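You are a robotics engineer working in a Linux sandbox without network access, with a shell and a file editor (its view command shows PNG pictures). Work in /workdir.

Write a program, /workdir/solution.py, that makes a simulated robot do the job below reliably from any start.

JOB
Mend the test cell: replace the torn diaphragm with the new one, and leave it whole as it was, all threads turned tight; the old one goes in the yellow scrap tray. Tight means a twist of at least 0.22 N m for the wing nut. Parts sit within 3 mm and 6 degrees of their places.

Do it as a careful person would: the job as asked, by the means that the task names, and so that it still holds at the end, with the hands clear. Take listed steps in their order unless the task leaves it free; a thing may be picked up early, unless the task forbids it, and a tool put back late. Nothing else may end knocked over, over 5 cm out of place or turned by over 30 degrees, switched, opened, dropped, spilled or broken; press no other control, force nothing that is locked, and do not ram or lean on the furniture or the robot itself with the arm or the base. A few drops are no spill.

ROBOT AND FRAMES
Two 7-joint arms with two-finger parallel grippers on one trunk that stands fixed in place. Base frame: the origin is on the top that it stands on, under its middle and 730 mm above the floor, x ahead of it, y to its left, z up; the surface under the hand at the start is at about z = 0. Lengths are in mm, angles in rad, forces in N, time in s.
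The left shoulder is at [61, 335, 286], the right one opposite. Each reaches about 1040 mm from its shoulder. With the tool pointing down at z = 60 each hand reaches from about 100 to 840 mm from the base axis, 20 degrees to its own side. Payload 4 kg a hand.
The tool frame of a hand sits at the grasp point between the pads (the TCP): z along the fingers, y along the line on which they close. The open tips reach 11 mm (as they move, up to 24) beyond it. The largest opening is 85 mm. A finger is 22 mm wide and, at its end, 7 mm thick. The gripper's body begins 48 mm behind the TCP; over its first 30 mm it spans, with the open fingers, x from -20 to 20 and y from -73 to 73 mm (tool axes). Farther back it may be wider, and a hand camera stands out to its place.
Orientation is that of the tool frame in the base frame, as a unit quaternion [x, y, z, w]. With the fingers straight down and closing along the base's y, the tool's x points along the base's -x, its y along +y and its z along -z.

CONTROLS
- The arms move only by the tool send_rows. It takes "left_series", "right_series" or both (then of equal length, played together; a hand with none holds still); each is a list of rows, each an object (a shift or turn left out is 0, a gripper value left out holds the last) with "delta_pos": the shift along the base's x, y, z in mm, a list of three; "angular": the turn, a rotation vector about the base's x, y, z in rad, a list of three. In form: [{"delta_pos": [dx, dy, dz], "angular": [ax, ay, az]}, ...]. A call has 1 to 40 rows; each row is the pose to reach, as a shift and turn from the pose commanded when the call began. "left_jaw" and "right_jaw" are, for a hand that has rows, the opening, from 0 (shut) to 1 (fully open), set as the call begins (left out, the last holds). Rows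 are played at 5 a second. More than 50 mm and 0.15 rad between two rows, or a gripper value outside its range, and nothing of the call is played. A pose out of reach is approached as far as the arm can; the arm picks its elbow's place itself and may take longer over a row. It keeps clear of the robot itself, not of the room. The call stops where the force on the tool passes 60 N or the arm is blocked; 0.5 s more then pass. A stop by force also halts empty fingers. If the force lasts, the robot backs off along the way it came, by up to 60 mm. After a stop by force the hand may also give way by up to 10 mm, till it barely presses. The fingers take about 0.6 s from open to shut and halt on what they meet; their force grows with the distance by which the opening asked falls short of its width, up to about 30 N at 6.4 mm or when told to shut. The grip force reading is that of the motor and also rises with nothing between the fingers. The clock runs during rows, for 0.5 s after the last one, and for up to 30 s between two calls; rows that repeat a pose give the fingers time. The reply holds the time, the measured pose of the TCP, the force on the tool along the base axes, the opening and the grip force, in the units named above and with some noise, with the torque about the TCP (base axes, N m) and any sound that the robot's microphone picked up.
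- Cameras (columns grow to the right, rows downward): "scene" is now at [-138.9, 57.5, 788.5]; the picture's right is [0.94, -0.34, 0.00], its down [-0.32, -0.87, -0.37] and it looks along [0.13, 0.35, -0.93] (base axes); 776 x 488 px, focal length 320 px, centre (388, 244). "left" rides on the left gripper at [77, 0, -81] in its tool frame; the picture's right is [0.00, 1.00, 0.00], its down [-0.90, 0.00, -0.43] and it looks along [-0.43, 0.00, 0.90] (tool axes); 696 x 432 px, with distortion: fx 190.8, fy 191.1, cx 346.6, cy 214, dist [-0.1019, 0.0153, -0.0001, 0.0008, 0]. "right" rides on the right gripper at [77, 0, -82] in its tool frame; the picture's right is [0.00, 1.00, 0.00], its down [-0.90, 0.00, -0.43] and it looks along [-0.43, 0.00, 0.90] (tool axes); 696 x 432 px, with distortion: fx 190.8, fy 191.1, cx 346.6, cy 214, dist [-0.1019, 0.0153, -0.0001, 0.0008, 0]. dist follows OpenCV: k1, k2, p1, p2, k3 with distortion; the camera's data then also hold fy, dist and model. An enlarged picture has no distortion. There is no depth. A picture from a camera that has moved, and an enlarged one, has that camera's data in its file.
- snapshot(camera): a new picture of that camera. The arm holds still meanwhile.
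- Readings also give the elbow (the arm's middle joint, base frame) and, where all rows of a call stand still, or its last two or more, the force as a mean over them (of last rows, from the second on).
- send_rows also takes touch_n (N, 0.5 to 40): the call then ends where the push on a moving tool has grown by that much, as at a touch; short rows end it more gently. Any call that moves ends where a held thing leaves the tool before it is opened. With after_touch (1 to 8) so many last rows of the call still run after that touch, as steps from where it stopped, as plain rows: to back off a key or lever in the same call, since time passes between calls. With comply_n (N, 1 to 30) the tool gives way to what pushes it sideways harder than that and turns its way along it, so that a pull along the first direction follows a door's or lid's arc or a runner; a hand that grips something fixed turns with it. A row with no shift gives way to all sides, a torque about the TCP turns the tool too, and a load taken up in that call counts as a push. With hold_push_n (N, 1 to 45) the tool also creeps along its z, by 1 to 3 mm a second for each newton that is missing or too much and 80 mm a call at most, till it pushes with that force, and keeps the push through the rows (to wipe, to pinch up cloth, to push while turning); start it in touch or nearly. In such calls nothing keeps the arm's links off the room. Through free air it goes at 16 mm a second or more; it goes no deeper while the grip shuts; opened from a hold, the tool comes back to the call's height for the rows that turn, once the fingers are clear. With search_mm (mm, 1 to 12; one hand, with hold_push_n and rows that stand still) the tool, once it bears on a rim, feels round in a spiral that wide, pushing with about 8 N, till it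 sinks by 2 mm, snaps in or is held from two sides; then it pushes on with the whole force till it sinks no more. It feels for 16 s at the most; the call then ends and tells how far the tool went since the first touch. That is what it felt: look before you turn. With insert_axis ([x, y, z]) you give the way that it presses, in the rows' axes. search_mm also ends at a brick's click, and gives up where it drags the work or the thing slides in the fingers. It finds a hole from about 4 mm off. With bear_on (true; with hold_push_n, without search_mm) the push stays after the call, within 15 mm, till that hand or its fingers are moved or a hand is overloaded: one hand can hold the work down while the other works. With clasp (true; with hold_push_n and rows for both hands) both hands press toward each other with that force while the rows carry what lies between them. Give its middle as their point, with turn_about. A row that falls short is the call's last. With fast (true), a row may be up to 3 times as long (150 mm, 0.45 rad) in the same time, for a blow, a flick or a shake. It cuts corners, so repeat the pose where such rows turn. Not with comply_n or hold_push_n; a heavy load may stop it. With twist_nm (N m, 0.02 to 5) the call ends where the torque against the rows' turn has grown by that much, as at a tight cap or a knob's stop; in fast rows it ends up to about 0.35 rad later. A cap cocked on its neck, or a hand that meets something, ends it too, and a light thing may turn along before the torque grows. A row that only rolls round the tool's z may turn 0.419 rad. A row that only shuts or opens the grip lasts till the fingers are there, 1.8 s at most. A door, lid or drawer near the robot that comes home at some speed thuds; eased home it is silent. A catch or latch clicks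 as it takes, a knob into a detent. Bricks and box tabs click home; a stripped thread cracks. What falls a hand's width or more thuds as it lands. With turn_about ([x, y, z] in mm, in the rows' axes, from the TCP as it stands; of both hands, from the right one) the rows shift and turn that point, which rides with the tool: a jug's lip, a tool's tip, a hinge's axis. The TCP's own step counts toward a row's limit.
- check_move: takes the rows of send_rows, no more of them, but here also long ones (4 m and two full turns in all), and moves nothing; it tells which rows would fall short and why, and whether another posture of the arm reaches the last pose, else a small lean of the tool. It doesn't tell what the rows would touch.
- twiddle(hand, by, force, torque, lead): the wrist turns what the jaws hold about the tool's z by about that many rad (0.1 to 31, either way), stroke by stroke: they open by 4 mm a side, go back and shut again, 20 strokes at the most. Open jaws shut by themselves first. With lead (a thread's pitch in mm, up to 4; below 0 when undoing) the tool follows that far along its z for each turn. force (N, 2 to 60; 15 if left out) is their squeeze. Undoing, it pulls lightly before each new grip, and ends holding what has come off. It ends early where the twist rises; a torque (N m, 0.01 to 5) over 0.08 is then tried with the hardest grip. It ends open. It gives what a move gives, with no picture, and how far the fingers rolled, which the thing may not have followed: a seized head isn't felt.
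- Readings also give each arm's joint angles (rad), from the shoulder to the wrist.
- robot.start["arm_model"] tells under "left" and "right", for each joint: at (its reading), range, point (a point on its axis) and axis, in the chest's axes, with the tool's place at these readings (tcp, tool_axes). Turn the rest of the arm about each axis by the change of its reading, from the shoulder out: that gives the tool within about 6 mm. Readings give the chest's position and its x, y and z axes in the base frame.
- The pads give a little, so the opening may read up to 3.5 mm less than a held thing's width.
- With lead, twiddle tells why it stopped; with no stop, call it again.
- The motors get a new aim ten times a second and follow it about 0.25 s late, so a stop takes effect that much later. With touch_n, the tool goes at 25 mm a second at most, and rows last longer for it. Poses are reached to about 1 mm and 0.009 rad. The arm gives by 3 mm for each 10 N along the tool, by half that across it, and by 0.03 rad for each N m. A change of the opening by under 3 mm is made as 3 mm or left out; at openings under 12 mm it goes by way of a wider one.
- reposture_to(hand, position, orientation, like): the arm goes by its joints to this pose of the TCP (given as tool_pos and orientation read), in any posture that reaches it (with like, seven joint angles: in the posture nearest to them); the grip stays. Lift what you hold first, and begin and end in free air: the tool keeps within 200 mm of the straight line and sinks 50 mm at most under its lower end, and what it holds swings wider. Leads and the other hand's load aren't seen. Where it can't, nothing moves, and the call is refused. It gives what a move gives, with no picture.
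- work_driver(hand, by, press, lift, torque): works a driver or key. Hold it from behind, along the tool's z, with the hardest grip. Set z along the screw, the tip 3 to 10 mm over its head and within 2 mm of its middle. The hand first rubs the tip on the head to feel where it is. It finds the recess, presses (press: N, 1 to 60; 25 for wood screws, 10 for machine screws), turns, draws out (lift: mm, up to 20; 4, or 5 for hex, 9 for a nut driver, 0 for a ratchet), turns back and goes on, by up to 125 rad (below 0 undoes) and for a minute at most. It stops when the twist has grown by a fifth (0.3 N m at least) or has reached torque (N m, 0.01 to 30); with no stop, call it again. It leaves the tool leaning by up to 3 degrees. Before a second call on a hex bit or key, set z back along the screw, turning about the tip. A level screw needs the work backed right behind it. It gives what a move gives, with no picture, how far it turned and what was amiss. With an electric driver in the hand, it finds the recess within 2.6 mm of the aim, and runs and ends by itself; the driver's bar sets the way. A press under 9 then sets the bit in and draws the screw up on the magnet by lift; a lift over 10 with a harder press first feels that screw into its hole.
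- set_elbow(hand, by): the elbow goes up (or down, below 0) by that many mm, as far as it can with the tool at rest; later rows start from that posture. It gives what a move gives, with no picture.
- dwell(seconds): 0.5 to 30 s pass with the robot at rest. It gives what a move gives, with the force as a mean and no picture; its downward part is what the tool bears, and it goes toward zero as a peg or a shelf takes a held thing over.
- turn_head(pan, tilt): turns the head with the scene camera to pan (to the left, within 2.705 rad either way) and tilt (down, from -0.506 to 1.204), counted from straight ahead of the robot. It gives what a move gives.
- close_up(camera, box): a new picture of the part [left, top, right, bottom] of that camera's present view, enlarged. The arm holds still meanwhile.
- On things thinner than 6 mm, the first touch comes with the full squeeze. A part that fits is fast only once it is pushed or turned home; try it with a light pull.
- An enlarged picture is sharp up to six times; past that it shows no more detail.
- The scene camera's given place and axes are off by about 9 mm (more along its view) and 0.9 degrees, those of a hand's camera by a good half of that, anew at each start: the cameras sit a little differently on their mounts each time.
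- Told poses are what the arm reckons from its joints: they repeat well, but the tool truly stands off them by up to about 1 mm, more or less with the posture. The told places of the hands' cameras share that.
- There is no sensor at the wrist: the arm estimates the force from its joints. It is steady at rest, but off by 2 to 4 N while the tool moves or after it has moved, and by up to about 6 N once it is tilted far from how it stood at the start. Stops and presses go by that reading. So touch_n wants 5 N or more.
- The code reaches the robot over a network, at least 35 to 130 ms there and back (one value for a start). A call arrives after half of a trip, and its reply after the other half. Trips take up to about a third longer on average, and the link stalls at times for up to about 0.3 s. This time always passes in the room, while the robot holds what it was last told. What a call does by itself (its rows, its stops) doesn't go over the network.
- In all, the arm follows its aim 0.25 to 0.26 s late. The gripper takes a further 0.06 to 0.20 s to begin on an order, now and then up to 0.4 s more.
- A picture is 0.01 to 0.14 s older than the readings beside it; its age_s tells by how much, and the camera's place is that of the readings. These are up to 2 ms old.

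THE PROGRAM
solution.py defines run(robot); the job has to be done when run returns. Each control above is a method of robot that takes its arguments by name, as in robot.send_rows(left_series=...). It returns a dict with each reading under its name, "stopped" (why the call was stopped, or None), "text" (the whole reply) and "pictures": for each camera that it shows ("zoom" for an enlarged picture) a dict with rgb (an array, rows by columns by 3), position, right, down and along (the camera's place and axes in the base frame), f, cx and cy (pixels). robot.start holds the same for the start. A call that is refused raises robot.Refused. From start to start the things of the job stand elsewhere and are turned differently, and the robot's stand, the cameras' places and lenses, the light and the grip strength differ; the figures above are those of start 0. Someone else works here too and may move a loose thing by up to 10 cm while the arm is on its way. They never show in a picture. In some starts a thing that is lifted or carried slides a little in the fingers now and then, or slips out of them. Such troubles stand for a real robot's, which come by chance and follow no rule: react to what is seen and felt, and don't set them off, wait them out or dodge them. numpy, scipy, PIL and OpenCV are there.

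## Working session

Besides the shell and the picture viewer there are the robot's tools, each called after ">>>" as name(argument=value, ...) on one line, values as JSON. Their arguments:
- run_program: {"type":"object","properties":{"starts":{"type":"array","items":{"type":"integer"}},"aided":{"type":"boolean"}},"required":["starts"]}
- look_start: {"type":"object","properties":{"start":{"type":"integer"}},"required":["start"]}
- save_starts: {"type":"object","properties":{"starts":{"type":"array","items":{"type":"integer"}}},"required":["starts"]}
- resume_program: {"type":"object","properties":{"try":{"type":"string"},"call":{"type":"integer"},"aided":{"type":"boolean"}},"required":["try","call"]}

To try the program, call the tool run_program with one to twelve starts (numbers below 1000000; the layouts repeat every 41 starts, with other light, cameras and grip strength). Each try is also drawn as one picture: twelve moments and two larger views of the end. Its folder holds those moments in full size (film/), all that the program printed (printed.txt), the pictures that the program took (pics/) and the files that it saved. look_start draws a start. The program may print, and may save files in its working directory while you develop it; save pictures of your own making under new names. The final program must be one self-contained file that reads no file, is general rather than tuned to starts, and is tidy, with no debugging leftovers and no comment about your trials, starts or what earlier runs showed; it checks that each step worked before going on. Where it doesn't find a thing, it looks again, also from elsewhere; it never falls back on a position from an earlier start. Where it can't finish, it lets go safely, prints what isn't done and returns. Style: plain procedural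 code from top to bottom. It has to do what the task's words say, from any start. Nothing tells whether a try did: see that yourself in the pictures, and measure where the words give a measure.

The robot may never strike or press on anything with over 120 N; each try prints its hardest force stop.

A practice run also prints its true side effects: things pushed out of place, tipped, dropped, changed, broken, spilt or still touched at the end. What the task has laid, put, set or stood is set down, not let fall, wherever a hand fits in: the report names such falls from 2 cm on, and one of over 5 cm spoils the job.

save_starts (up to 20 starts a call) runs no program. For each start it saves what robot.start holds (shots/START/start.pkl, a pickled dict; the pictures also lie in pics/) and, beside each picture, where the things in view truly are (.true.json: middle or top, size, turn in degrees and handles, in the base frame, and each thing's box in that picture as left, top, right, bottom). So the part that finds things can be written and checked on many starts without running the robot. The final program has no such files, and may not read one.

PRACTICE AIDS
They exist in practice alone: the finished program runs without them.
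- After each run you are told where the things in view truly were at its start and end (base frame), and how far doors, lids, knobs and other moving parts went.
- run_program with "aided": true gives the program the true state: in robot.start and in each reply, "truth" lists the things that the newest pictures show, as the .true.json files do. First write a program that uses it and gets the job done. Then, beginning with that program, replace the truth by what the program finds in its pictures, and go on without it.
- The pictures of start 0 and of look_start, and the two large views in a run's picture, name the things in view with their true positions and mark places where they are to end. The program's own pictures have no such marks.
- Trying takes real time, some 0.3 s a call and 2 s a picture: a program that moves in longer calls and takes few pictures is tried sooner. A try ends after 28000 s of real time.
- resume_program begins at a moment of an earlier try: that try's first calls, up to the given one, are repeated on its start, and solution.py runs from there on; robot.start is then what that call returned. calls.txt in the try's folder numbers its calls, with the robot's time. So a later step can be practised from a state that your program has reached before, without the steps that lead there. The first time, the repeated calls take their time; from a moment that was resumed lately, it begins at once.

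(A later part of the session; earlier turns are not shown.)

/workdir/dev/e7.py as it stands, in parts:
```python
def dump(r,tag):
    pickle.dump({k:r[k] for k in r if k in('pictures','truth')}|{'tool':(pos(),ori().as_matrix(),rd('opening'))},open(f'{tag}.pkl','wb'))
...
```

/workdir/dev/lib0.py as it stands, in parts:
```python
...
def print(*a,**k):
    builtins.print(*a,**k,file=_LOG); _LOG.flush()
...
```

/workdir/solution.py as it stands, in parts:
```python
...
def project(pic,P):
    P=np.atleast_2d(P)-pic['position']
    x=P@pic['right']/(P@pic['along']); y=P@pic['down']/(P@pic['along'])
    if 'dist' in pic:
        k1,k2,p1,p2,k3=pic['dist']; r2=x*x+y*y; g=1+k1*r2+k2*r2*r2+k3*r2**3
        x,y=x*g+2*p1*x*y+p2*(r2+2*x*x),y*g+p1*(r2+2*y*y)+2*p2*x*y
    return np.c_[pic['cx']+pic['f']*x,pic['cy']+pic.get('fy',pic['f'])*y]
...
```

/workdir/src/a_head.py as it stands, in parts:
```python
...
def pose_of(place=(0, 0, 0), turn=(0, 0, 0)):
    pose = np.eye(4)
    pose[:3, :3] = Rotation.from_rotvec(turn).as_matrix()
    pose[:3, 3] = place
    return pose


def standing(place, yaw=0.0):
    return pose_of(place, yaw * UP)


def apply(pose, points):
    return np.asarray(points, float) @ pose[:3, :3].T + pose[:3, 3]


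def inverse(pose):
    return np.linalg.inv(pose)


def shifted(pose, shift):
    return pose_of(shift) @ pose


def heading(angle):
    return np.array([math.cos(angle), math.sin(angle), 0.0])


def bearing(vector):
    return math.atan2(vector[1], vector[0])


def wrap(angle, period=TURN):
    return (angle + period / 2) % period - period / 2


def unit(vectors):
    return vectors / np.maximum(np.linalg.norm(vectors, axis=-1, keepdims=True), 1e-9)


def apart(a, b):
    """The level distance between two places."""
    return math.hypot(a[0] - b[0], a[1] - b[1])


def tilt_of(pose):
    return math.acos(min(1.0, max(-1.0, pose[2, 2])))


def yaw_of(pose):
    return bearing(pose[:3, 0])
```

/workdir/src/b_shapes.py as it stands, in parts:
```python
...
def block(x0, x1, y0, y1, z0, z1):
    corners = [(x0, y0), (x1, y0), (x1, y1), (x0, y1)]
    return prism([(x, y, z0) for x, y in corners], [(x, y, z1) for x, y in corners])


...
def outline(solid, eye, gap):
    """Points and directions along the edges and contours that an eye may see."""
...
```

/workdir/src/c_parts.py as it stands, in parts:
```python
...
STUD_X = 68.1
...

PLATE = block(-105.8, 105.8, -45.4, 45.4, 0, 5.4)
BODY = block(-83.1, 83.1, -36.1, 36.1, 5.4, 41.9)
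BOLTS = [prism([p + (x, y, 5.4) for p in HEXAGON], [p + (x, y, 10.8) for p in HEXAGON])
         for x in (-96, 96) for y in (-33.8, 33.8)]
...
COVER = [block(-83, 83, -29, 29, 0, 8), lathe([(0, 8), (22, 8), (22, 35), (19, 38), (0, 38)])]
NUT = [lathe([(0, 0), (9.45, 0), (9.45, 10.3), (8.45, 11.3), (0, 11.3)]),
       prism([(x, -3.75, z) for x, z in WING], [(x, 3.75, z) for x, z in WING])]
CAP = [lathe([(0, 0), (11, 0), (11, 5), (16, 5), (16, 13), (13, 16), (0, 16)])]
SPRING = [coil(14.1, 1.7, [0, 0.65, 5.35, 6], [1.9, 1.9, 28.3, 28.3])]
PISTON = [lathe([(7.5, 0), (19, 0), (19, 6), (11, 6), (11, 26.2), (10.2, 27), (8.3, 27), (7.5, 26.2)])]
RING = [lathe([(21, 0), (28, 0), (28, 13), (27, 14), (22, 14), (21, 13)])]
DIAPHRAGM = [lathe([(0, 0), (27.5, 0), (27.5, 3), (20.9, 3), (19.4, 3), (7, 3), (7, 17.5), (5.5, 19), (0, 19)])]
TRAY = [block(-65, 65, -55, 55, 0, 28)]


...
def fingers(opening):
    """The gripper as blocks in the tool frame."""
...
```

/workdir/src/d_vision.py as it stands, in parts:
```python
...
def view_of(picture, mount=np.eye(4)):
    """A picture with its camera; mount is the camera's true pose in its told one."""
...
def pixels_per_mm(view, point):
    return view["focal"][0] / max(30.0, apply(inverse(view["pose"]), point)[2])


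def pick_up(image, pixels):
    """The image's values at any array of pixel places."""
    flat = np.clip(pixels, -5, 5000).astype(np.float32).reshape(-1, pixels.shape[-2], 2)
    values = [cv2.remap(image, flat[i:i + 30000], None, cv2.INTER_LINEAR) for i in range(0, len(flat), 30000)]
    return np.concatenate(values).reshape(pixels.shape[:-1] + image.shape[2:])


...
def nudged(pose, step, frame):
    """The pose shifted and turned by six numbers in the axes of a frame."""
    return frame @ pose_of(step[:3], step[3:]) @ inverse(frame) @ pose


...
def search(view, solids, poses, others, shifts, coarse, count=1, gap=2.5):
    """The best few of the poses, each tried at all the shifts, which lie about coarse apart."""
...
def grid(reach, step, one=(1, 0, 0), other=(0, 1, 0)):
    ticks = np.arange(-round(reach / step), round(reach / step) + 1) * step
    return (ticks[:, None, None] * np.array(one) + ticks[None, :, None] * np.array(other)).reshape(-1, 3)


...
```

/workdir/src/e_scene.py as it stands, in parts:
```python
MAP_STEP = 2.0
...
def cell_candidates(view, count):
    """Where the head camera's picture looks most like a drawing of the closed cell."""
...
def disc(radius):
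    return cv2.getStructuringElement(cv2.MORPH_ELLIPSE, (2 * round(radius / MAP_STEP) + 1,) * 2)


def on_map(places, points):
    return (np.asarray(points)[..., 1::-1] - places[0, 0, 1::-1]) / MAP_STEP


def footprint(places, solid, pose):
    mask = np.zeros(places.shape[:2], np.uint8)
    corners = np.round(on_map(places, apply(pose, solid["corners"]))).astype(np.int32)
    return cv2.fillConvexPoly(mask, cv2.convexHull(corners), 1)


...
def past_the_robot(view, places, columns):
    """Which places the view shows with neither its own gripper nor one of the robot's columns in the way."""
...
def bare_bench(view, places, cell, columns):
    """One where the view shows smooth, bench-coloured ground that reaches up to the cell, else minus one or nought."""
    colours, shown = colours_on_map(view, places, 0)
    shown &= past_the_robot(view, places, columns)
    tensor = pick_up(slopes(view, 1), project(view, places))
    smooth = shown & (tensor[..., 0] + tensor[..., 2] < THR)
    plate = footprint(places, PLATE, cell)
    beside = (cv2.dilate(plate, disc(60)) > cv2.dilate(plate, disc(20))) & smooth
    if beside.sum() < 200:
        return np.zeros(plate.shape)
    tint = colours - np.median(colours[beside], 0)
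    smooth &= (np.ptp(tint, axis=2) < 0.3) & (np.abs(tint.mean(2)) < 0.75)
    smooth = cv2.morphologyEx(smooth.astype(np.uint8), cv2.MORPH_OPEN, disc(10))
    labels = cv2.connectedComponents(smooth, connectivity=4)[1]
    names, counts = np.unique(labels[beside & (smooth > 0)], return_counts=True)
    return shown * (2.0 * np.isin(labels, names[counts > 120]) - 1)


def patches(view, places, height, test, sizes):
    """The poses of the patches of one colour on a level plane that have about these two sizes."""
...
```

View /workdir/pics/m.png

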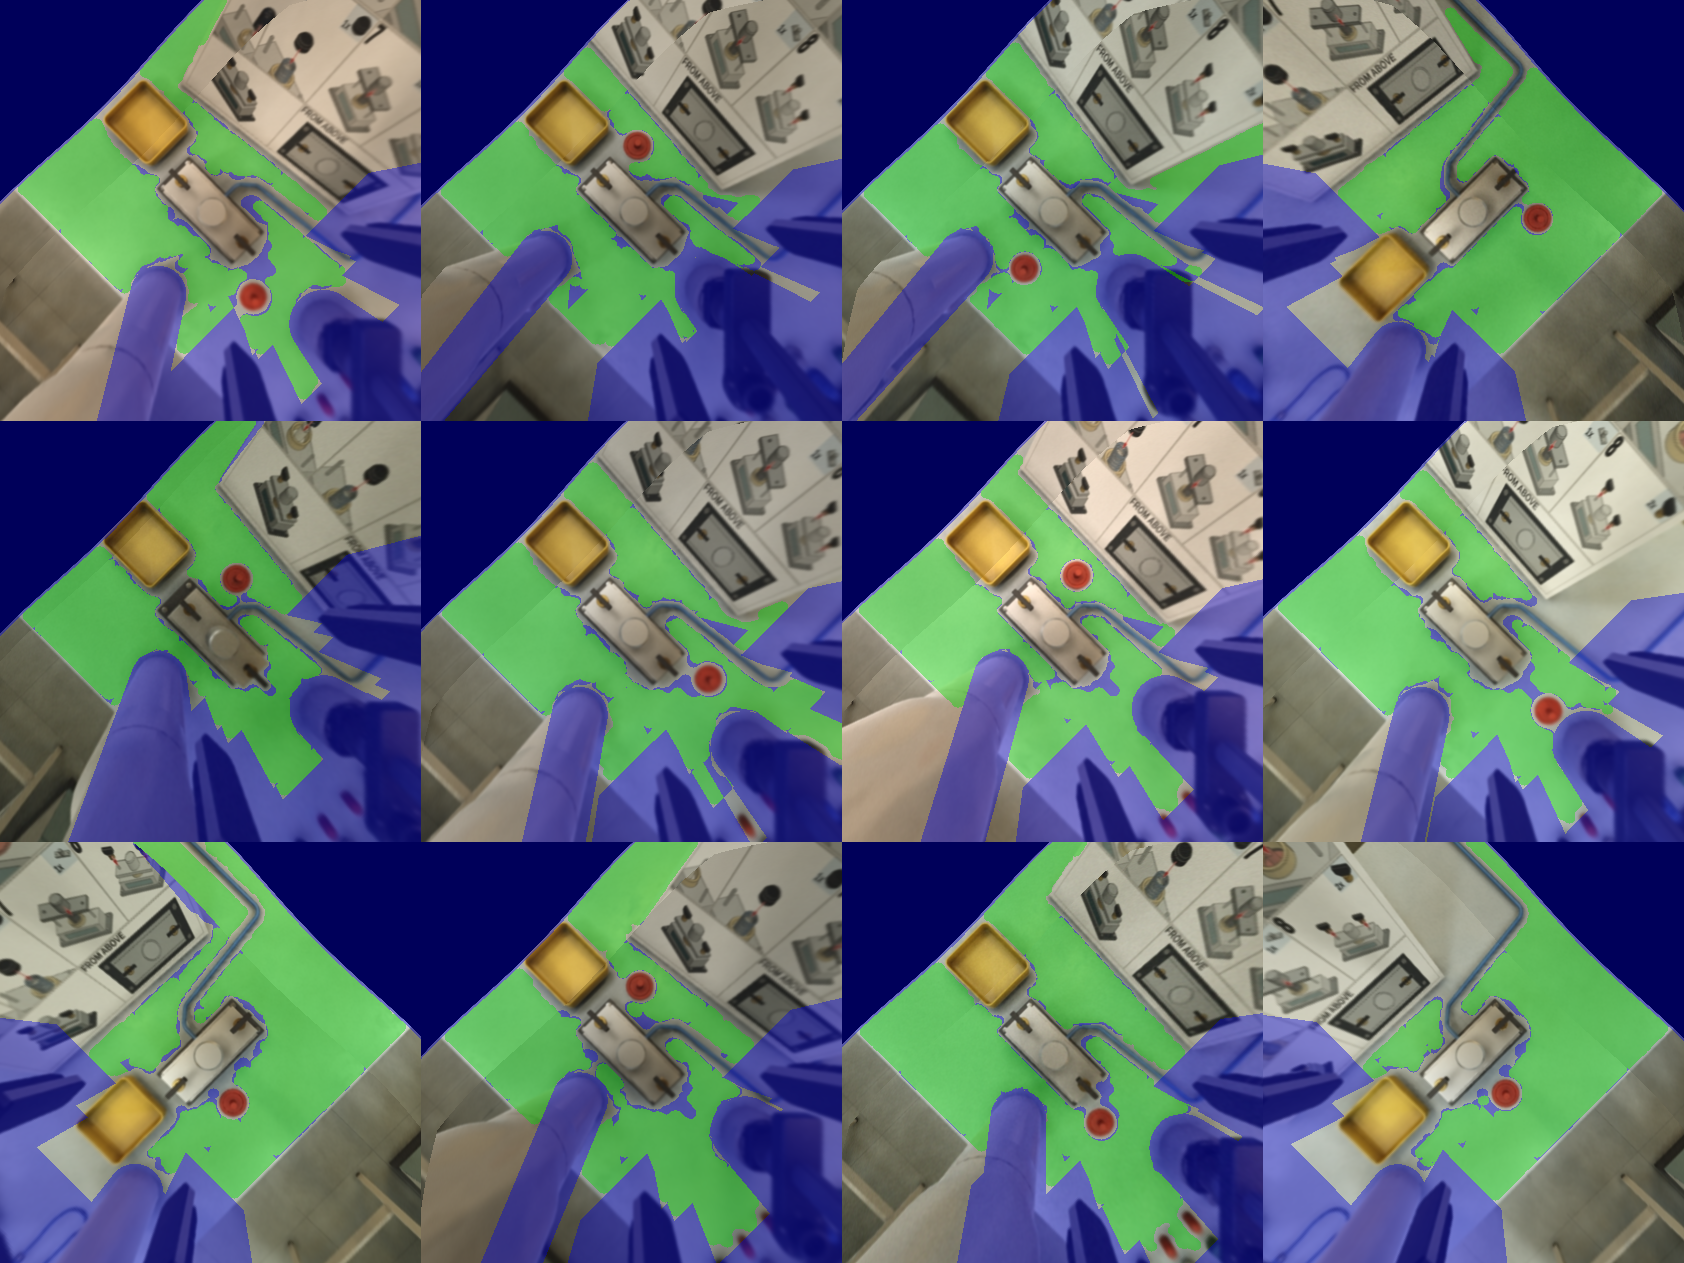

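```bash
cd /workdir; python3 - <<'EOF'
import re
s=open('src/c_parts.py').read()
s=s.replace('''TRAY = [block(-65, 65, -55, 55, 0, 28)]
''','''TRAY = [block(-65, 65, -55, 55, 0, 4), block(-65, -62, -55, 55, 4, 28), block(62, 65, -55, 55, 4, 28),
        block(-62, 62, -55, -52, 4, 28), block(-62, 62, 52, 55, 4, 28)]
TRAY_FLOOR = 4.0

# seat: the height of the foot in the cell; entry: how deep it goes in; grip: the TCP's height over the foot;
# opening: of the jaws before and after; width: where they take it; period: the turn after which it looks the same.
FIELDS = ("solids", "seat", "entry", "grip", "opening", "width", "period")
PARTS = {name: dict(zip(FIELDS, values)) for name, *values in (
    ("first wing nut", NUT, 61, 8, 38, 36, 7.5, TURN / 2),
    ("second wing nut", NUT, 61, 8, 38, 36, 7.5, TURN / 2),
    ("cover", COVER, 53, 33, 39, 65, 44, TURN / 2),
    ("spring cap", CAP, 70, 5, 29.5, 50, 32, 0),
    ("spring", SPRING, 45, 21, 35.5, 50, 32, TURN),
    ("piston", PISTON, 39, 16, 39.5, 40, 22, 0),
    ("clamp ring", RING, 39, 3, 26, 72, 56, 0),
    ("torn diaphragm", DIAPHRAGM, 36, 6, 31, 35, 14, 0),
    ("new diaphragm", DIAPHRAGM, 36, 6, 31, 35, 14, 0))}
NUTS = {"first wing nut": -STUD_X, "second wing nut": STUD_X}
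STACK = ["cover", "spring cap", "spring", "piston", "clamp ring"]
''')
s=s.replace('''PLATE = block(-105.8, 105.8, -45.4, 45.4, 0, 5.4)
BODY = block(-83.1, 83.1, -36.1, 36.1, 5.4, 41.9)
''','''PLATE = block(-105.8, 105.8, -45.4, 45.4, 0, 5.4)
BODY = block(-83.1, 83.1, -36.1, 36.1, 5.4, 41.9)
''')
s+='''

def hand_points(opening):
    """Points on the fingers, the palm, the camera and the wrist, in the tool frame."""
    solids = fingers(opening) + [block(-20, 20, -45, 45, -78, -48), block(-38, 38, -45, 45, -130, -70),
                                 block(38, 100, -45, 45, -120, -70), block(-50, 50, -50, 50, -260, -130)]
    return np.concatenate([outline(solid, UP, 7)[0] for solid in solids] + [solid["corners"] for solid in solids])


def part_points(solids):
    """Points on and in a part, in its own frame."""
    rim = np.concatenate([outline(solid, UP, 7)[0] if solid["kind"] == "prism" else solid["corners"]
                          for solid in solids])
    return np.concatenate([rim, rim * (0.5, 0.5, 1), rim * (1, 0, 1)])
'''
open('src/c_parts.py','w').write(s)
EOF
python3 - <<'EOF'
exec(open('/workdir/dev/off.py').read())
import glob
for f in sorted(glob.glob('/workdir/runs/011_start1/pics/*.png')): print(os.path.basename(f),Image.open(f).size,end='; ')
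d=pickle.load(open('/workdir/shots/0/start.pkl','rb'))
print(d.keys()); m=d['arm_model']['right']; print({k:np.array(v) for k,v in m.items()})
EOF
cat dev/g7.py | head -30
```

```text
109_zoom.png (696, 434); 114_zoom.png (696, 434); 121_zoom.png (696, 434); 134_zoom.png (696, 434); 138_zoom.png (696, 434); 143_zoom.png (696, 434); 148_zoom.png (696, 434); 161_zoom.png (696, 434); 165_zoom.png (696, 434); 170_zoom.png (696, 434); 177_zoom.png (696, 434); 190_zoom.png (696, 434); 194_zoom.png (696, 434); 199_zoom.png (696, 434); 204_zoom.png (696, 434); 217_zoom.png (696, 434); 221_zoom.png (696, 434); 226_zoom.png (696, 434); 233_zoom.png (696, 434); 244_zoom.png (696, 434); 248_zoom.png (696, 434); 253_zoom.png (696, 434); 257_zoom.png (696, 434); dict_keys(['stopped', 'text', 'time', 'left_tool_pos', 'left_orientation', 'left_wrist_force', 'left_ft_torque', 'left_opening', 'left_grasp_force', 'left_joint angles', 'left_elbow', 'right_tool_pos', 'right_orientation', 'right_wrist_force', 'right_ft_torque', 'right_opening', 'right_grasp_force', 'right_joint angles', 'right_elbow', 'chest position', 'chest axes', 'head pan, tilt', 'pictures', 'arm_model'])
{'at': array([ 0.88,  0.43,  0.01,  1.26, -0.01,  1.45,  2.28]), 'range': array([[-3.05,  3.05],
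       [-2.2 ,  2.2 ],
       [-3.05,  3.05],
       [ 0.03,  2.53],
       [-3.05,  3.05],
       [-2.04,  2.04],
       [-3.05,  3.05]]), 'point': array([[  60. , -330. , -128.3],
       [  64.1, -333.4,    0. ],
       [ 125.1, -270. ,  191.2],
       [ 176.4, -198.3,  382.4],
       [ 305.6,  -36.6,  357. ],
       [ 373.7,   43.5,  344.1],
       [ 373.6,   43.7,  176.7]]), 'axis': array([[ 0.  ,  0.  ,  1.  ],
       [-0.77,  0.64,  0.  ],
       [-0.27, -0.32, -0.91],
       [-0.76,  0.65, -0.01],
       [-0.64, -0.76,  0.12],
       [-0.76,  0.65,  0.  ],
       [-0.  , -0.  ,  1.  ]]), 'slides': array([False, False, False, False, False, False, False]), 'tcp': array([373.6,  43.8,  34.6]), 'tool_axes': array([[-1., -0., -0.],
       [-0.,  1.,  0.],
       [ 0.,  0., -1.]])}
exec(open('/workdir/dev/off.py').read())
P='/workdir/runs/011_start1/pics/%d_zoom.png'
CAM=np.eye(4); CAM[:3]=np.stack([[0,1,0],[-.9025,0,-.431],[-.431,0,.9025],[77,0,-82]],1)
ims=[]
for n,op,sol,h in ((114,50,None,0),(121,32,CAP,29.5),(148,32,SPRING,35.5),(177,22,PISTON,39.5),(204,56,RING,26),(233,12,DIAPHRAGM,31)):
    pic=loadpic(P%n); v=view_of(pic); tool=v['told']@inverse(CAM)
    v['pose']=shifted(v['told'],(-2.1,2.2,-2.7))
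    its=[(fingers(op),tool)]
    im=draw(v,its,gap=.7)
    if sol:
        v['fingers']=[(fingers(op),tool)]
        p=standing(tool[:3,3]-h*UP,-135*DEG)
        p2,q=refine(v,sol,p,[],[3,1,3,.02,.1,.02],frame=tool); print(n,(inverse(p)@p2)[:3,3],tilt_of(p2)/DEG,q)
        for x in project(v,apply(p2,seen_edges(v,sol,p2,[],1)[0])): cv2.circle(im,tuple(np.round(x).astype(int)),1,(255,0,0),-1)
    ims.append(im)
sheet(ims,3,.9)
```

```bash
cd /workdir; cat > src/f_arm.py <<'EOF'
# ----------------------------------------------------------------- the arm
# A stance is five numbers: the TCP's place, the azimuth of the camera's side of the hand,
# and how far the fingers lean toward that side.

STILL = [{"delta_pos": [0.0, 0.0, 0.0]}]
SIDES = {"right": 1, "left": -1}
WRIST = 310.0


class Trouble(Exception):
    """A step that can't be finished."""


def order(job, control, **arguments):
    reply = getattr(job["robot"], control)(**arguments)
    job["readings"].update(reply)
    return reply


def reading(job, name):
    return job["readings"][job["hand"] + "_" + name]


def tool_pose(job):
    return pose_of(reading(job, "tool_pos"), Rotation.from_quat(reading(job, "orientation")).as_rotvec())


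def tool_at(stance):
    return standing(stance[:3], stance[3]) @ pose_of(turn=(0, -stance[4], 0)) @ np.diag([1.0, -1, -1, 1])


def arm_bearing(job, place):
    return bearing(place[:3] - job["bases"][job["hand"]])


def stance_now(job):
    """The present stance, with the azimuth counted the way the wrist is wound."""
    tool = tool_pose(job)
    wound = arm_bearing(job, tool[:3, 3]) + SIDES[job["hand"]] * reading(job, "joint angles")[6]
    azimuth = wound + wrap(bearing(tool[:3, 1]) + TURN / 4 - wound)
    return np.r_[tool[:3, 3], azimuth, math.asin(tool[:3, 2] @ heading(azimuth))]


def at_height(stance, height):
    return np.r_[stance[:2], height, stance[3:]]


def between(stances, step, turn):
    """The stances after the first on a way through all of them, at most a step and a turn apart."""
    way = []
    for start, goal in zip(stances, stances[1:]):
        change = goal - start
        count = max(1, math.ceil(np.linalg.norm(change[:3]) / step), math.ceil(math.hypot(*change[3:]) / turn))
        way += [start + change * (i + 1) / count for i in range(count)]
    return way


def rows_through(job, stances):
    now, rows, last = tool_pose(job), [], np.zeros(3)
    for stance in stances:
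        tool = tool_at(stance)
        turn = Rotation.from_matrix(tool[:3, :3] @ now[:3, :3].T).as_rotvec()
        last = min((turn, turn - TURN * unit(turn)), key=lambda vector: np.linalg.norm(vector - last))
        rows.append({"delta_pos": (tool[:3, 3] - now[:3, 3]).tolist(), "angular": last.tolist()})
    return rows


def straight_rows(shift, roll=0.0, step=45.0):
    count = max(1, math.ceil(np.linalg.norm(shift) / step), math.ceil(abs(roll) / 0.41))
    return [{"delta_pos": (shift * share).tolist(), "angular": [0.0, 0.0, roll * share]}
            for share in np.arange(1, count + 1) / count]


def send(job, rows, opening=None, **options):
    """Plays rows on the working hand; tells whether the call was stopped."""
    options[job["hand"] + "_series"] = rows
    if opening is not None:
        options[job["hand"] + "_jaw"] = opening / 85
    return bool(order(job, "send_rows", **options)["stopped"])


def reachable(job, stances):
    rows = rows_through(job, between([stance_now(job)] + stances, 300, 0.7))
    reply = job["robot"].check_move(**{job["hand"] + "_series": rows})
    return not any("fall short" in key for key in reply)


def arrived(job, goal, slack=3.0):
    miss = stance_now(job) - goal
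    return np.linalg.norm(miss[:3]) < slack and math.hypot(*miss[3:]) < 0.02 + slack / 100


def keep_elbow_up(job):
    height = reading(job, "elbow")[2]
    if height < 460 or (height < 600 and abs(reading(job, "joint angles")[2]) > 0.7):
        try:
            order(job, "set_elbow", hand=job["hand"], by=120)
        except job["robot"].Refused:
            pass


def glide(job, goal, opening=None, step=45.0, **options):
    """Moves in a straight line to a stance; tells whether the hand got there."""
    for _ in range(6):
        way = between([stance_now(job), goal], step, 0.135)
        if send(job, rows_through(job, way[:16]), opening, **options) or len(way) <= 16:
            break
        keep_elbow_up(job)
    return arrived(job, goal)


def settle(job, goal):
    for _ in range(3):
        if not arrived(job, goal, 0.25):
            glide(job, goal)


def rise(job, height):
    now = stance_now(job)
    return now[2] > height - 3 or glide(job, at_height(now, height))


def travel(job, goal, opening=None):
    """Goes up, across and down to a stance in free air; tells whether the hand got there."""
    if not rise(job, goal[2]):
        return False
    glide(job, at_height(goal, max(goal[2], stance_now(job)[2] if apart(goal, stance_now(job)) > 150 else 0)), opening)
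    keep_elbow_up(job)
    return arrived(job, goal) or (apart(goal, stance_now(job)) < 25 and glide(job, goal))


def press_down(job, height, force):
    """Sinks slowly to a height of the TCP; tells whether it touched something before."""
    depth = min(58.0, max(1.0, stance_now(job)[2] - height))
    return send(job, straight_rows(-depth * UP, step=1.5), touch_n=force)


def take_view(job, middle=None, half=0.0):
    """A picture of the hand camera: its whole view, or enlarged round a point."""
    if middle is None:
        picture = order(job, "snapshot", camera=job["hand"])["pictures"][job["hand"]]
        job["lens"] = dict(view_of(picture), pose=inverse(tool_pose(job)) @ view_of(picture)["told"])
    else:
        lens = dict(job["lens"], pose=tool_pose(job) @ job["lens"]["pose"] @ job["mount"])
        size = np.array(lens["rgb"].shape[1::-1], float)
        reach = min(200.0, max(36.0, half * pixels_per_mm(lens, middle)))
        pixel = np.clip(project(lens, middle), reach, size - reach)
        box = np.r_[pixel - reach, pixel + reach].tolist()
        picture = order(job, "close_up", camera=job["hand"], box=box)["pictures"]["zoom"]
    return dict(view_of(picture, job["mount"]), fingers=[(fingers(reading(job, "opening")), tool_pose(job))])


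EOF
cat > src/g_survey.py <<'EOF'
# -------------------------------------------------------------- the survey

HIGH = 350.0
GOOD_FIT = 0.25


def stand_aside(job, hand, place):
    """Lifts the hand that isn't needed and swings it away from a place."""
    job["hand"] = hand
    rise(job, HIGH + 50)
    base, start = job["bases"][hand], stance_now(job)
    first, radius = arm_bearing(job, start), apart(start, base)
    swing = arm_bearing(job, place) - SIDES[hand] * 120 * DEG - first
    if swing * SIDES[hand] < 0:
        way = [np.r_[base + (radius + (500 - radius) * share) * heading(first + swing * share) + start[2] * UP,
                     start[3] + swing * share, 0] for share in np.linspace(0, 1, int(abs(swing) / 0.07) + 2)[1:]]
        send(job, rows_through(job, way[:40]))


def easy_azimuth(job, place):
    return arm_bearing(job, place) - SIDES[job["hand"]] * 35 * DEG


def cell_seen_from_above(job, guess):
    """Takes the better placed hand high over a guess; gives the cell's pose if it is there."""
    place = guess[:3, 3]
    idle, hand = sorted(SIDES, key=lambda name: -abs(apart(place, job["bases"][name]) - 480))
    job["hand"] = hand
    rise(job, HIGH)
    stand_aside(job, idle, place)
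    job["hand"] = hand
    yaw = easy_azimuth(job, place) + wrap(yaw_of(guess) - easy_azimuth(job, place), TURN / 2)
    stance = np.r_[place[:2], HIGH, yaw, 0]
    if not (reachable(job, [stance]) and travel(job, stance, 85)):
        return None
    take_view(job)
    view = take_view(job, place + 40 * UP, 170)
    poses = [standing(place, yaw + turn) for turn in np.arange(-15, 16, 2.5) * DEG]
    pose = search(view, CLOSED_CELL, poses, [], grid(54, 3), 3, gap=6)[0]
    pose, quality = refine(view, CLOSED_CELL, pose, [], [4, 4, 8, 0.01, 0.01, 0.05], reaches=(3, 2, 1.5, 1, 1), gap=3)
    return standing(pose[:3, 3] * (1, 1, 0), yaw_of(pose)) if quality > GOOD_FIT else None


def find_cell(job):
    pictures = job["robot"].start["pictures"]
    pan, tilt = job["readings"]["head pan, tilt"]
    for look in (None, (pan + 0.5, tilt), (pan - 0.5, tilt), (0.0, 0.9), (-pan, tilt)):
        if look:
            order(job, "turn_head", pan=float(np.clip(look[0], -2.7, 2.7)), tilt=min(look[1], 1.2))
            pictures = order(job, "snapshot", camera="scene")["pictures"]
        for score, guess in cell_candidates(view_of(pictures["scene"]), 3):
            pose = cell_seen_from_above(job, guess) if score > 0.45 else None
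            if pose is not None:
                return pose
    raise Trouble("the test cell was not found")


def measure_cell(job, guess):
    """Views the closed cell from several sides; gives its pose and wide views of the bench round it."""
    place = guess[:3, 3]
    yaw = easy_azimuth(job, place) + wrap(yaw_of(guess) - easy_azimuth(job, place))
    wide, close, guesses = [], [], []
    for along, height, roll in ((0, 240, 60), (60, 240, 0), (-60, 240, 0), (-20, 150, 0), (0, 150, -70),
                                (0, 150, -135), (0, 240, -135)):
        stance = np.r_[place + along * heading(yaw) + height * UP, yaw + SIDES[job["hand"]] * roll * DEG, 0]
        if reachable(job, [stance]) and travel(job, stance):
            wide.append(take_view(job))
            close.append(take_view(job, place + 40 * UP, 115))
            guesses.append(search(close[-1], CLOSED_CELL, [guess], [], grid(21, 1.5), 1.5, gap=5)[0])
    if len(close) < 3:
        raise Trouble("the hand can't view the cell from enough sides")
    pose, job["mount"], residual = calibrate(close, CLOSED_CELL, guesses)
    if residual > 0.9:
        raise Trouble("the cell doesn't look as it should")
    for view in wide:
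        view["pose"] = view["told"] @ job["mount"]
    return pose, wide


def spot_by_colour(job, name, views):
    """The pose of the tray or of a loose diaphragm, from the view that shows it best."""
    look = (24, is_yellow, (130, 110)) if name == "tray" else (3, is_red, (55, 55))
    found = [patch for view in views for patch in patches(view, job["places"], *look)]
    taken = [thing["pose"][:3, 3] for other, thing in job["things"].items()
             if other != name and thing["solids"] is DIAPHRAGM and name != "tray"]
    found = [patch for patch in found if all(apart(patch[1][:3, 3], place) > 40 for place in taken)]
    return min(found, key=lambda patch: patch[0])[1] if found else None


def lookouts(job):
    """Goes to one high stance round the cell after the other and yields the view from each."""
    place = job["things"]["cell"]["pose"][:3, 3]
    for shift in [0 * UP] + [150 * heading(angle) for angle in np.arange(6) * TURN / 6]:
        stance = np.r_[place + shift + HIGH * UP, easy_azimuth(job, place + shift), 0]
        if reachable(job, [at_height(stance_now(job), HIGH), stance]) and travel(job, stance):
            yield take_view(job)


def map_ground(job, views):
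    """Notes where the bench is bare, and how high whatever stands elsewhere may be."""
    places, cell = job["places"], job["things"]["cell"]["pose"]
    columns = [(base, 50) for base in job["bases"].values()] + [(np.zeros(3), 62)]
    bare = sum(bare_bench(view, places, cell, columns) for view in views) > 0
    known = sum(footprint(places, thing["solids"][0], thing["pose"]) for thing in job["things"].values())
    unknown = (~bare & (cv2.dilate(known, disc(14)) == 0)).astype(np.uint8)
    unknown = cv2.morphologyEx(unknown, cv2.MORPH_OPEN, disc(4))
    depth = cv2.distanceTransform(unknown, cv2.DIST_L2, 5) * MAP_STEP
    job["ground"] = unknown * np.minimum(12 + 1.5 * depth, 280).astype(np.float32)
    for foot, radius in columns:
        job["ground"][np.linalg.norm(places - foot, axis=2) < radius] = 900


def seat_of(job, name):
    return job["things"]["cell"]["pose"] @ standing((NUTS.get(name, 0), 0, PARTS[name]["seat"]))


def survey(job):
    """Finds the cell, the tray, the new diaphragm and the bare bench."""
    cell, views = measure_cell(job, find_cell(job))
    job["places"] = (cell[:3, 3] + grid(420, MAP_STEP)).reshape(421, 421, 3)
    things = job["things"]
    things["cell"] = {"solids": [PLATE, BODY] + BOLTS + STUDS, "pose": cell}
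    for name in list(NUTS) + STACK + ["torn diaphragm"]:
        things[name] = {"solids": PARTS[name]["solids"], "pose": seat_of(job, name)}
    for name, solids in (("tray", TRAY), ("new diaphragm", DIAPHRAGM)):
        poses = itertools.chain([spot_by_colour(job, name, views)],
                                (spot_by_colour(job, name, [view]) for view in lookouts(job)))
        things[name] = {"solids": solids, "pose": next((pose for pose in poses if pose is not None), None)}
        if things[name]["pose"] is None:
            raise Trouble(f"the {name} was not found")
    map_ground(job, views)


EOF
cat > src/h_plan.py <<'EOF'
# ---------------------------------------------------------------- planning

LEANS = np.array([0, 8, -8, 15, -15, 22, -22, 30, -30]) * DEG
PAD = 18.0


def top_of(thing):
    return max(apply(thing["pose"], solid["corners"])[:, 2].max() for solid in thing["solids"])


def hover(job, name, stance):
    """The stance raised so that the part, if it is held, passes over everything else."""
    tallest = max(top_of(thing) for other, thing in job["things"].items() if other != name)
    hang = PARTS[name]["grip"] + 30 * abs(stance[4])
    return at_height(stance, max(tallest + 13 + hang, stance[2] + 35))


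def on_cell(job, place):
    x, y, _ = apply(inverse(job["things"]["cell"]["pose"]), place[:3])
    return abs(x) < 84 and abs(y) < 37


def skyline(job, name):
    """Maps of how high things stand, a part itself left out: one without what belongs to the cell, one with it."""
    maps = [job["ground"].copy(), job["ground"].copy()]
    for other, thing in job["things"].items():
        for solid in thing["solids"] if other != name else []:
            heights = footprint(job["places"], solid, thing["pose"]) * top_of(dict(thing, solids=[solid]))
            for each in maps[on_cell(job, thing["pose"][:3, 3]):]:
                np.maximum(each, heights, out=each, casting="unsafe")
    return [cv2.dilate(each, disc(4)) for each in maps]


def passable(job, maps, points, stances):
    """Whether points of the tool frame stay over the maps' heights, and the wrist in reach, on a way."""
    for stance in between(stances, 25, 0.25)[::-1]:
        tool = tool_at(stance)
        if not 205 < apart(apply(tool, -WRIST * UP), job["bases"][job["hand"]]) < 745:
            return False
        placed = apply(tool, points)
        heights = pick_up(maps[not on_cell(job, stance)], on_map(job["places"], placed)[None])[0]
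        if (placed[:, 2] + 1 < heights).any():
            return False
    return True


def azimuths(job, place, first, step):
    """The azimuths whole steps from a first one that suit the wrist at a place, the easiest first."""
    easy = easy_azimuth(job, place)
    turns = wrap(first + step * np.arange(round(TURN / step)) - easy)
    return [easy + turn for turn in sorted(turns, key=abs) if abs(turn) < 135 * DEG]


def grip_stance(job, name, azimuth, lean):
    """The stance that takes a part where it stands."""
    height = PARTS[name]["grip"] - PAD + 9 * abs(math.sin(lean))
    pads = apply(job["things"][name]["pose"], height * UP)
    return np.r_[pads - PAD * (math.sin(lean) * heading(azimuth) - math.cos(lean) * UP), azimuth, lean]


def placing_stance(held, place, azimuth):
    """The stance that stands a part upright at a place; held is its pose in the tool frame."""
    stance = np.r_[0, 0, 0, azimuth, math.atan2(held[0, 2], -held[2, 2])]
    stance[:3] = place - (tool_at(stance) @ held)[:3, 3]
    return stance


def plan_placing(job, name, maps, held, start, goals):
    """The first of the goals that a held part can be brought to from a stance, and the azimuth to do it with."""
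    part = PARTS[name]
    points = np.r_[hand_points(part["opening"]), apply(held, part_points(part["solids"]))]
    skew = yaw_of(tool_at(placing_stance(held, UP, 0)) @ held)
    checks = 0
    for goal in goals:
        place = goal["pose"][:3, 3]
        first, step = (yaw_of(goal["pose"]) - skew, part["period"]) if name == "cover" else (yaw_of(goal["pose"]), 15 * DEG)
        for azimuth in goal.get("azimuths") or azimuths(job, place, first, step):
            end = placing_stance(held, place, azimuth)
            way = [hover(job, name, start), hover(job, name, end), end]
            if passable(job, maps, points, way):
                if reachable(job, way):
                    return goal, azimuth
                checks += 1
                if checks > 24:
                    return None
    return None


def plan_taking(job, name, goals):
    """The azimuth and lean of a grip with which a part can be taken and brought to one of the goals."""
    pose, maps, points = job["things"][name]["pose"], skyline(job, name), hand_points(PARTS[name]["opening"])
    first, step = (yaw_of(pose), TURN / 2) if name in NUTS else (yaw_of(job["things"]["cell"]["pose"]), 15 * DEG)
    for lean in LEANS:
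        dead_ends = 0
        for azimuth in azimuths(job, pose[:3, 3], first, step):
            stance = grip_stance(job, name, azimuth, lean)
            above = hover(job, name, stance)
            way = [at_height(stance_now(job), max(above[2], stance_now(job)[2])), above, stance]
            if dead_ends < (6 if name == "cover" else 1) and passable(job, maps, points, way) and reachable(job, way):
                if plan_placing(job, name, maps, inverse(tool_at(stance)) @ pose, stance, goals):
                    return azimuth, lean
                dead_ends += 1
    return None


def parking(job, name):
    """Goals on the bare bench for a part, the near and roomy ones first."""
    places, things = job["places"], job["things"]
    taken = (job["ground"] > 0).astype(np.uint8)
    for other, thing in things.items():
        if other != name and (other == "cell" or not on_cell(job, thing["pose"][:3, 3])):
            berth = {"cell": 2, "tray": 2, "new diaphragm": 18}.get(other, 10)
            taken |= cv2.dilate(sum(footprint(places, solid, thing["pose"]) for solid in thing["solids"]).clip(0, 1), disc(berth))
    if name in NUTS and on_cell(job, things["cover"]["pose"][:3, 3]):
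        for goal in parking(job, "cover")[:3]:
            taken |= cv2.dilate(footprint(places, COVER[0], goal["pose"]), disc(10))
    room = cv2.distanceTransform(1 - taken, cv2.DIST_L2, 5) * MAP_STEP
    cell = things["cell"]["pose"]
    spots = apply(cell, grid(280, 10))
    reach = np.linalg.norm(spots - job["bases"][job["hand"]], axis=1)
    columns = [np.zeros(3)] + list(job["bases"].values())
    squeeze = np.maximum(165 - np.min([np.linalg.norm(spots - foot, axis=1) for foot in columns], 0), 0)
    effort = np.linalg.norm(spots - cell[:3, 3], axis=1) + 3 * (squeeze + np.maximum(np.abs(reach - 480) - 205, 0))
    points, found = part_points(PARTS[name]["solids"]), []
    for yaw in yaw_of(cell) + (np.arange(-90, 90, 15) * DEG if name == "cover" else np.zeros(1)):
        spare = pick_up(room, on_map(places, spots[:, None] + apply(standing((0, 0, 0), yaw), points))).min(1)
        cost = effort - 4 * np.minimum(spare, 26) + 20 * abs(yaw - yaw_of(cell))
        found += [(cost[i], spots[i], yaw) for i in np.flatnonzero(spare > 8)]
    return [{"pose": standing(spot, yaw), "entry": 0, "slack": 12}
            for _, spot, yaw in sorted(found, key=lambda entry: entry[0])[:150]]


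def seat(job, name):
    return [{"pose": seat_of(job, name), "entry": PARTS[name]["entry"], "slack": 2.5}]


def in_tray(job, name):
    spots = sorted(grid(14, 14), key=np.linalg.norm)
    return [{"pose": job["things"]["tray"]["pose"] @ standing(spot + TRAY_FLOOR * UP), "entry": 24, "slack": 12}
            for spot in spots]


EOF
cat > src/i_handle.py <<'EOF'
# ------------------------------------------------------- finding and moving

def middle_of(job, name):
    thing = job["things"][name]
    corners = np.concatenate([solid["corners"] for solid in thing["solids"]])
    return apply(thing["pose"], corners[:, 2].max() / 2 * UP), np.linalg.norm(corners[:, :2], axis=1).max()


def neighbours(job, name):
    """The things that may hide some of a part, as (solids, pose)."""
    place = job["things"][name]["pose"][:3, 3]
    return [(thing["solids"], thing["pose"]) for other, thing in job["things"].items()
            if other != name and apart(thing["pose"][:3, 3], place) < 190]


def turned_poses(name, pose, step):
    period = PARTS[name]["period"]
    return [pose @ standing((0, 0, 0), yaw) for yaw in (np.arange(-period / 2, period / 2, step) if period else [0.0])]


def locate(job, name, reach=9.0):
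    """Measures a part close to where it is thought to stand; tells whether it is there."""
    thing, others = job["things"][name], neighbours(job, name)
    middle, radius = middle_of(job, name)
    view = take_view(job, middle, radius + reach + 12)
    poses = turned_poses(name, thing["pose"], {"cover": 3, "spring": 30}.get(name, 10) * DEG)
    if name == "cover":
        poses = poses[len(poses) // 2 - 3:len(poses) // 2 + 4]
    spread = [2, 2, 0, 0, 0, 0.1 * bool(PARTS[name]["period"])]
    fits = [refine(view, thing["solids"], pose, others, spread)
            for pose in search(view, thing["solids"], poses, others, grid(reach, 0.75), 0.75, count=3, gap=1.5)]
    pose, quality = max(fits, key=lambda fit: fit[1], default=(None, 0))
    if quality > GOOD_FIT:
        thing["pose"] = pose
    return quality > GOOD_FIT


def whereabouts(job, name):
    """Yields poses that a part which isn't where it was thought to be may have."""
    thing = job["things"][name]
    last = thing["pose"]
    yield last
    for view in lookouts(job):
        if thing["solids"] is DIAPHRAGM:
            poses = [spot_by_colour(job, name, [view])]
        else:
            view = take_view(job, last[:3, 3] * (1, 1, 0), 170)
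            poses = search(view, thing["solids"], turned_poses(name, standing(last[:3, 3] * (1, 1, 0)), 10 * DEG), [],
                           grid(150, 2), 2, count=4)
        others = [other["pose"][:3, 3] for key, other in job["things"].items() if key != name]
        yield from (pose for pose in poses if pose is not None and all(apart(pose[:3, 3], at) > 25 for at in others))


def holds(job, name):
    return -4.5 < reading(job, "opening") - PARTS[name]["width"] < 2.5


def over_cell(job, name):
    """Brings the hand back over the middle of the cell."""
    place = job["things"]["cell"]["pose"][:3, 3]
    travel(job, hover(job, name, np.r_[place, easy_azimuth(job, place), stance_now(job)[4]]))


def come_over(job, name, goals_of):
    """Brings the open hand over a part that it has seen there; gives the stance that takes it."""
    thing = job["things"][name]
    for pose in itertools.islice(whereabouts(job, name), 16):
        thing["pose"] = pose
        for _ in range(3):
            grip = plan_taking(job, name, goals_of(job, name))
            if grip is None and not on_cell(job, stance_now(job)):
                over_cell(job, name)
                grip = plan_taking(job, name, goals_of(job, name))
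            if grip is None:
                break
            planned = grip_stance(job, name, *grip)
            if not (travel(job, hover(job, name, planned), PARTS[name]["opening"]) and locate(job, name)):
                break
            turn = wrap(yaw_of(thing["pose"]) - grip[0], TURN / 2) if name in NUTS else 0.0
            stance = grip_stance(job, name, grip[0] + turn, grip[1])
            if apart(stance, planned) < 4 and abs(turn) < 0.2:
                return stance
    raise Trouble(f"the {name} was not found within reach")


def reach_down(job, stance):
    """Lowers the open hand from above onto a grip; tells whether nothing was in the way."""
    ready = at_height(stance, stance[2] + 22)
    glide(job, ready)
    settle(job, ready)
    return glide(job, stance, step=5, touch_n=12) or glide(job, stance, step=2, touch_n=12)


def note_grip(job, name):
    job["held"] = (name, inverse(tool_pose(job)) @ job["things"][name]["pose"])


def still_held(job, name):
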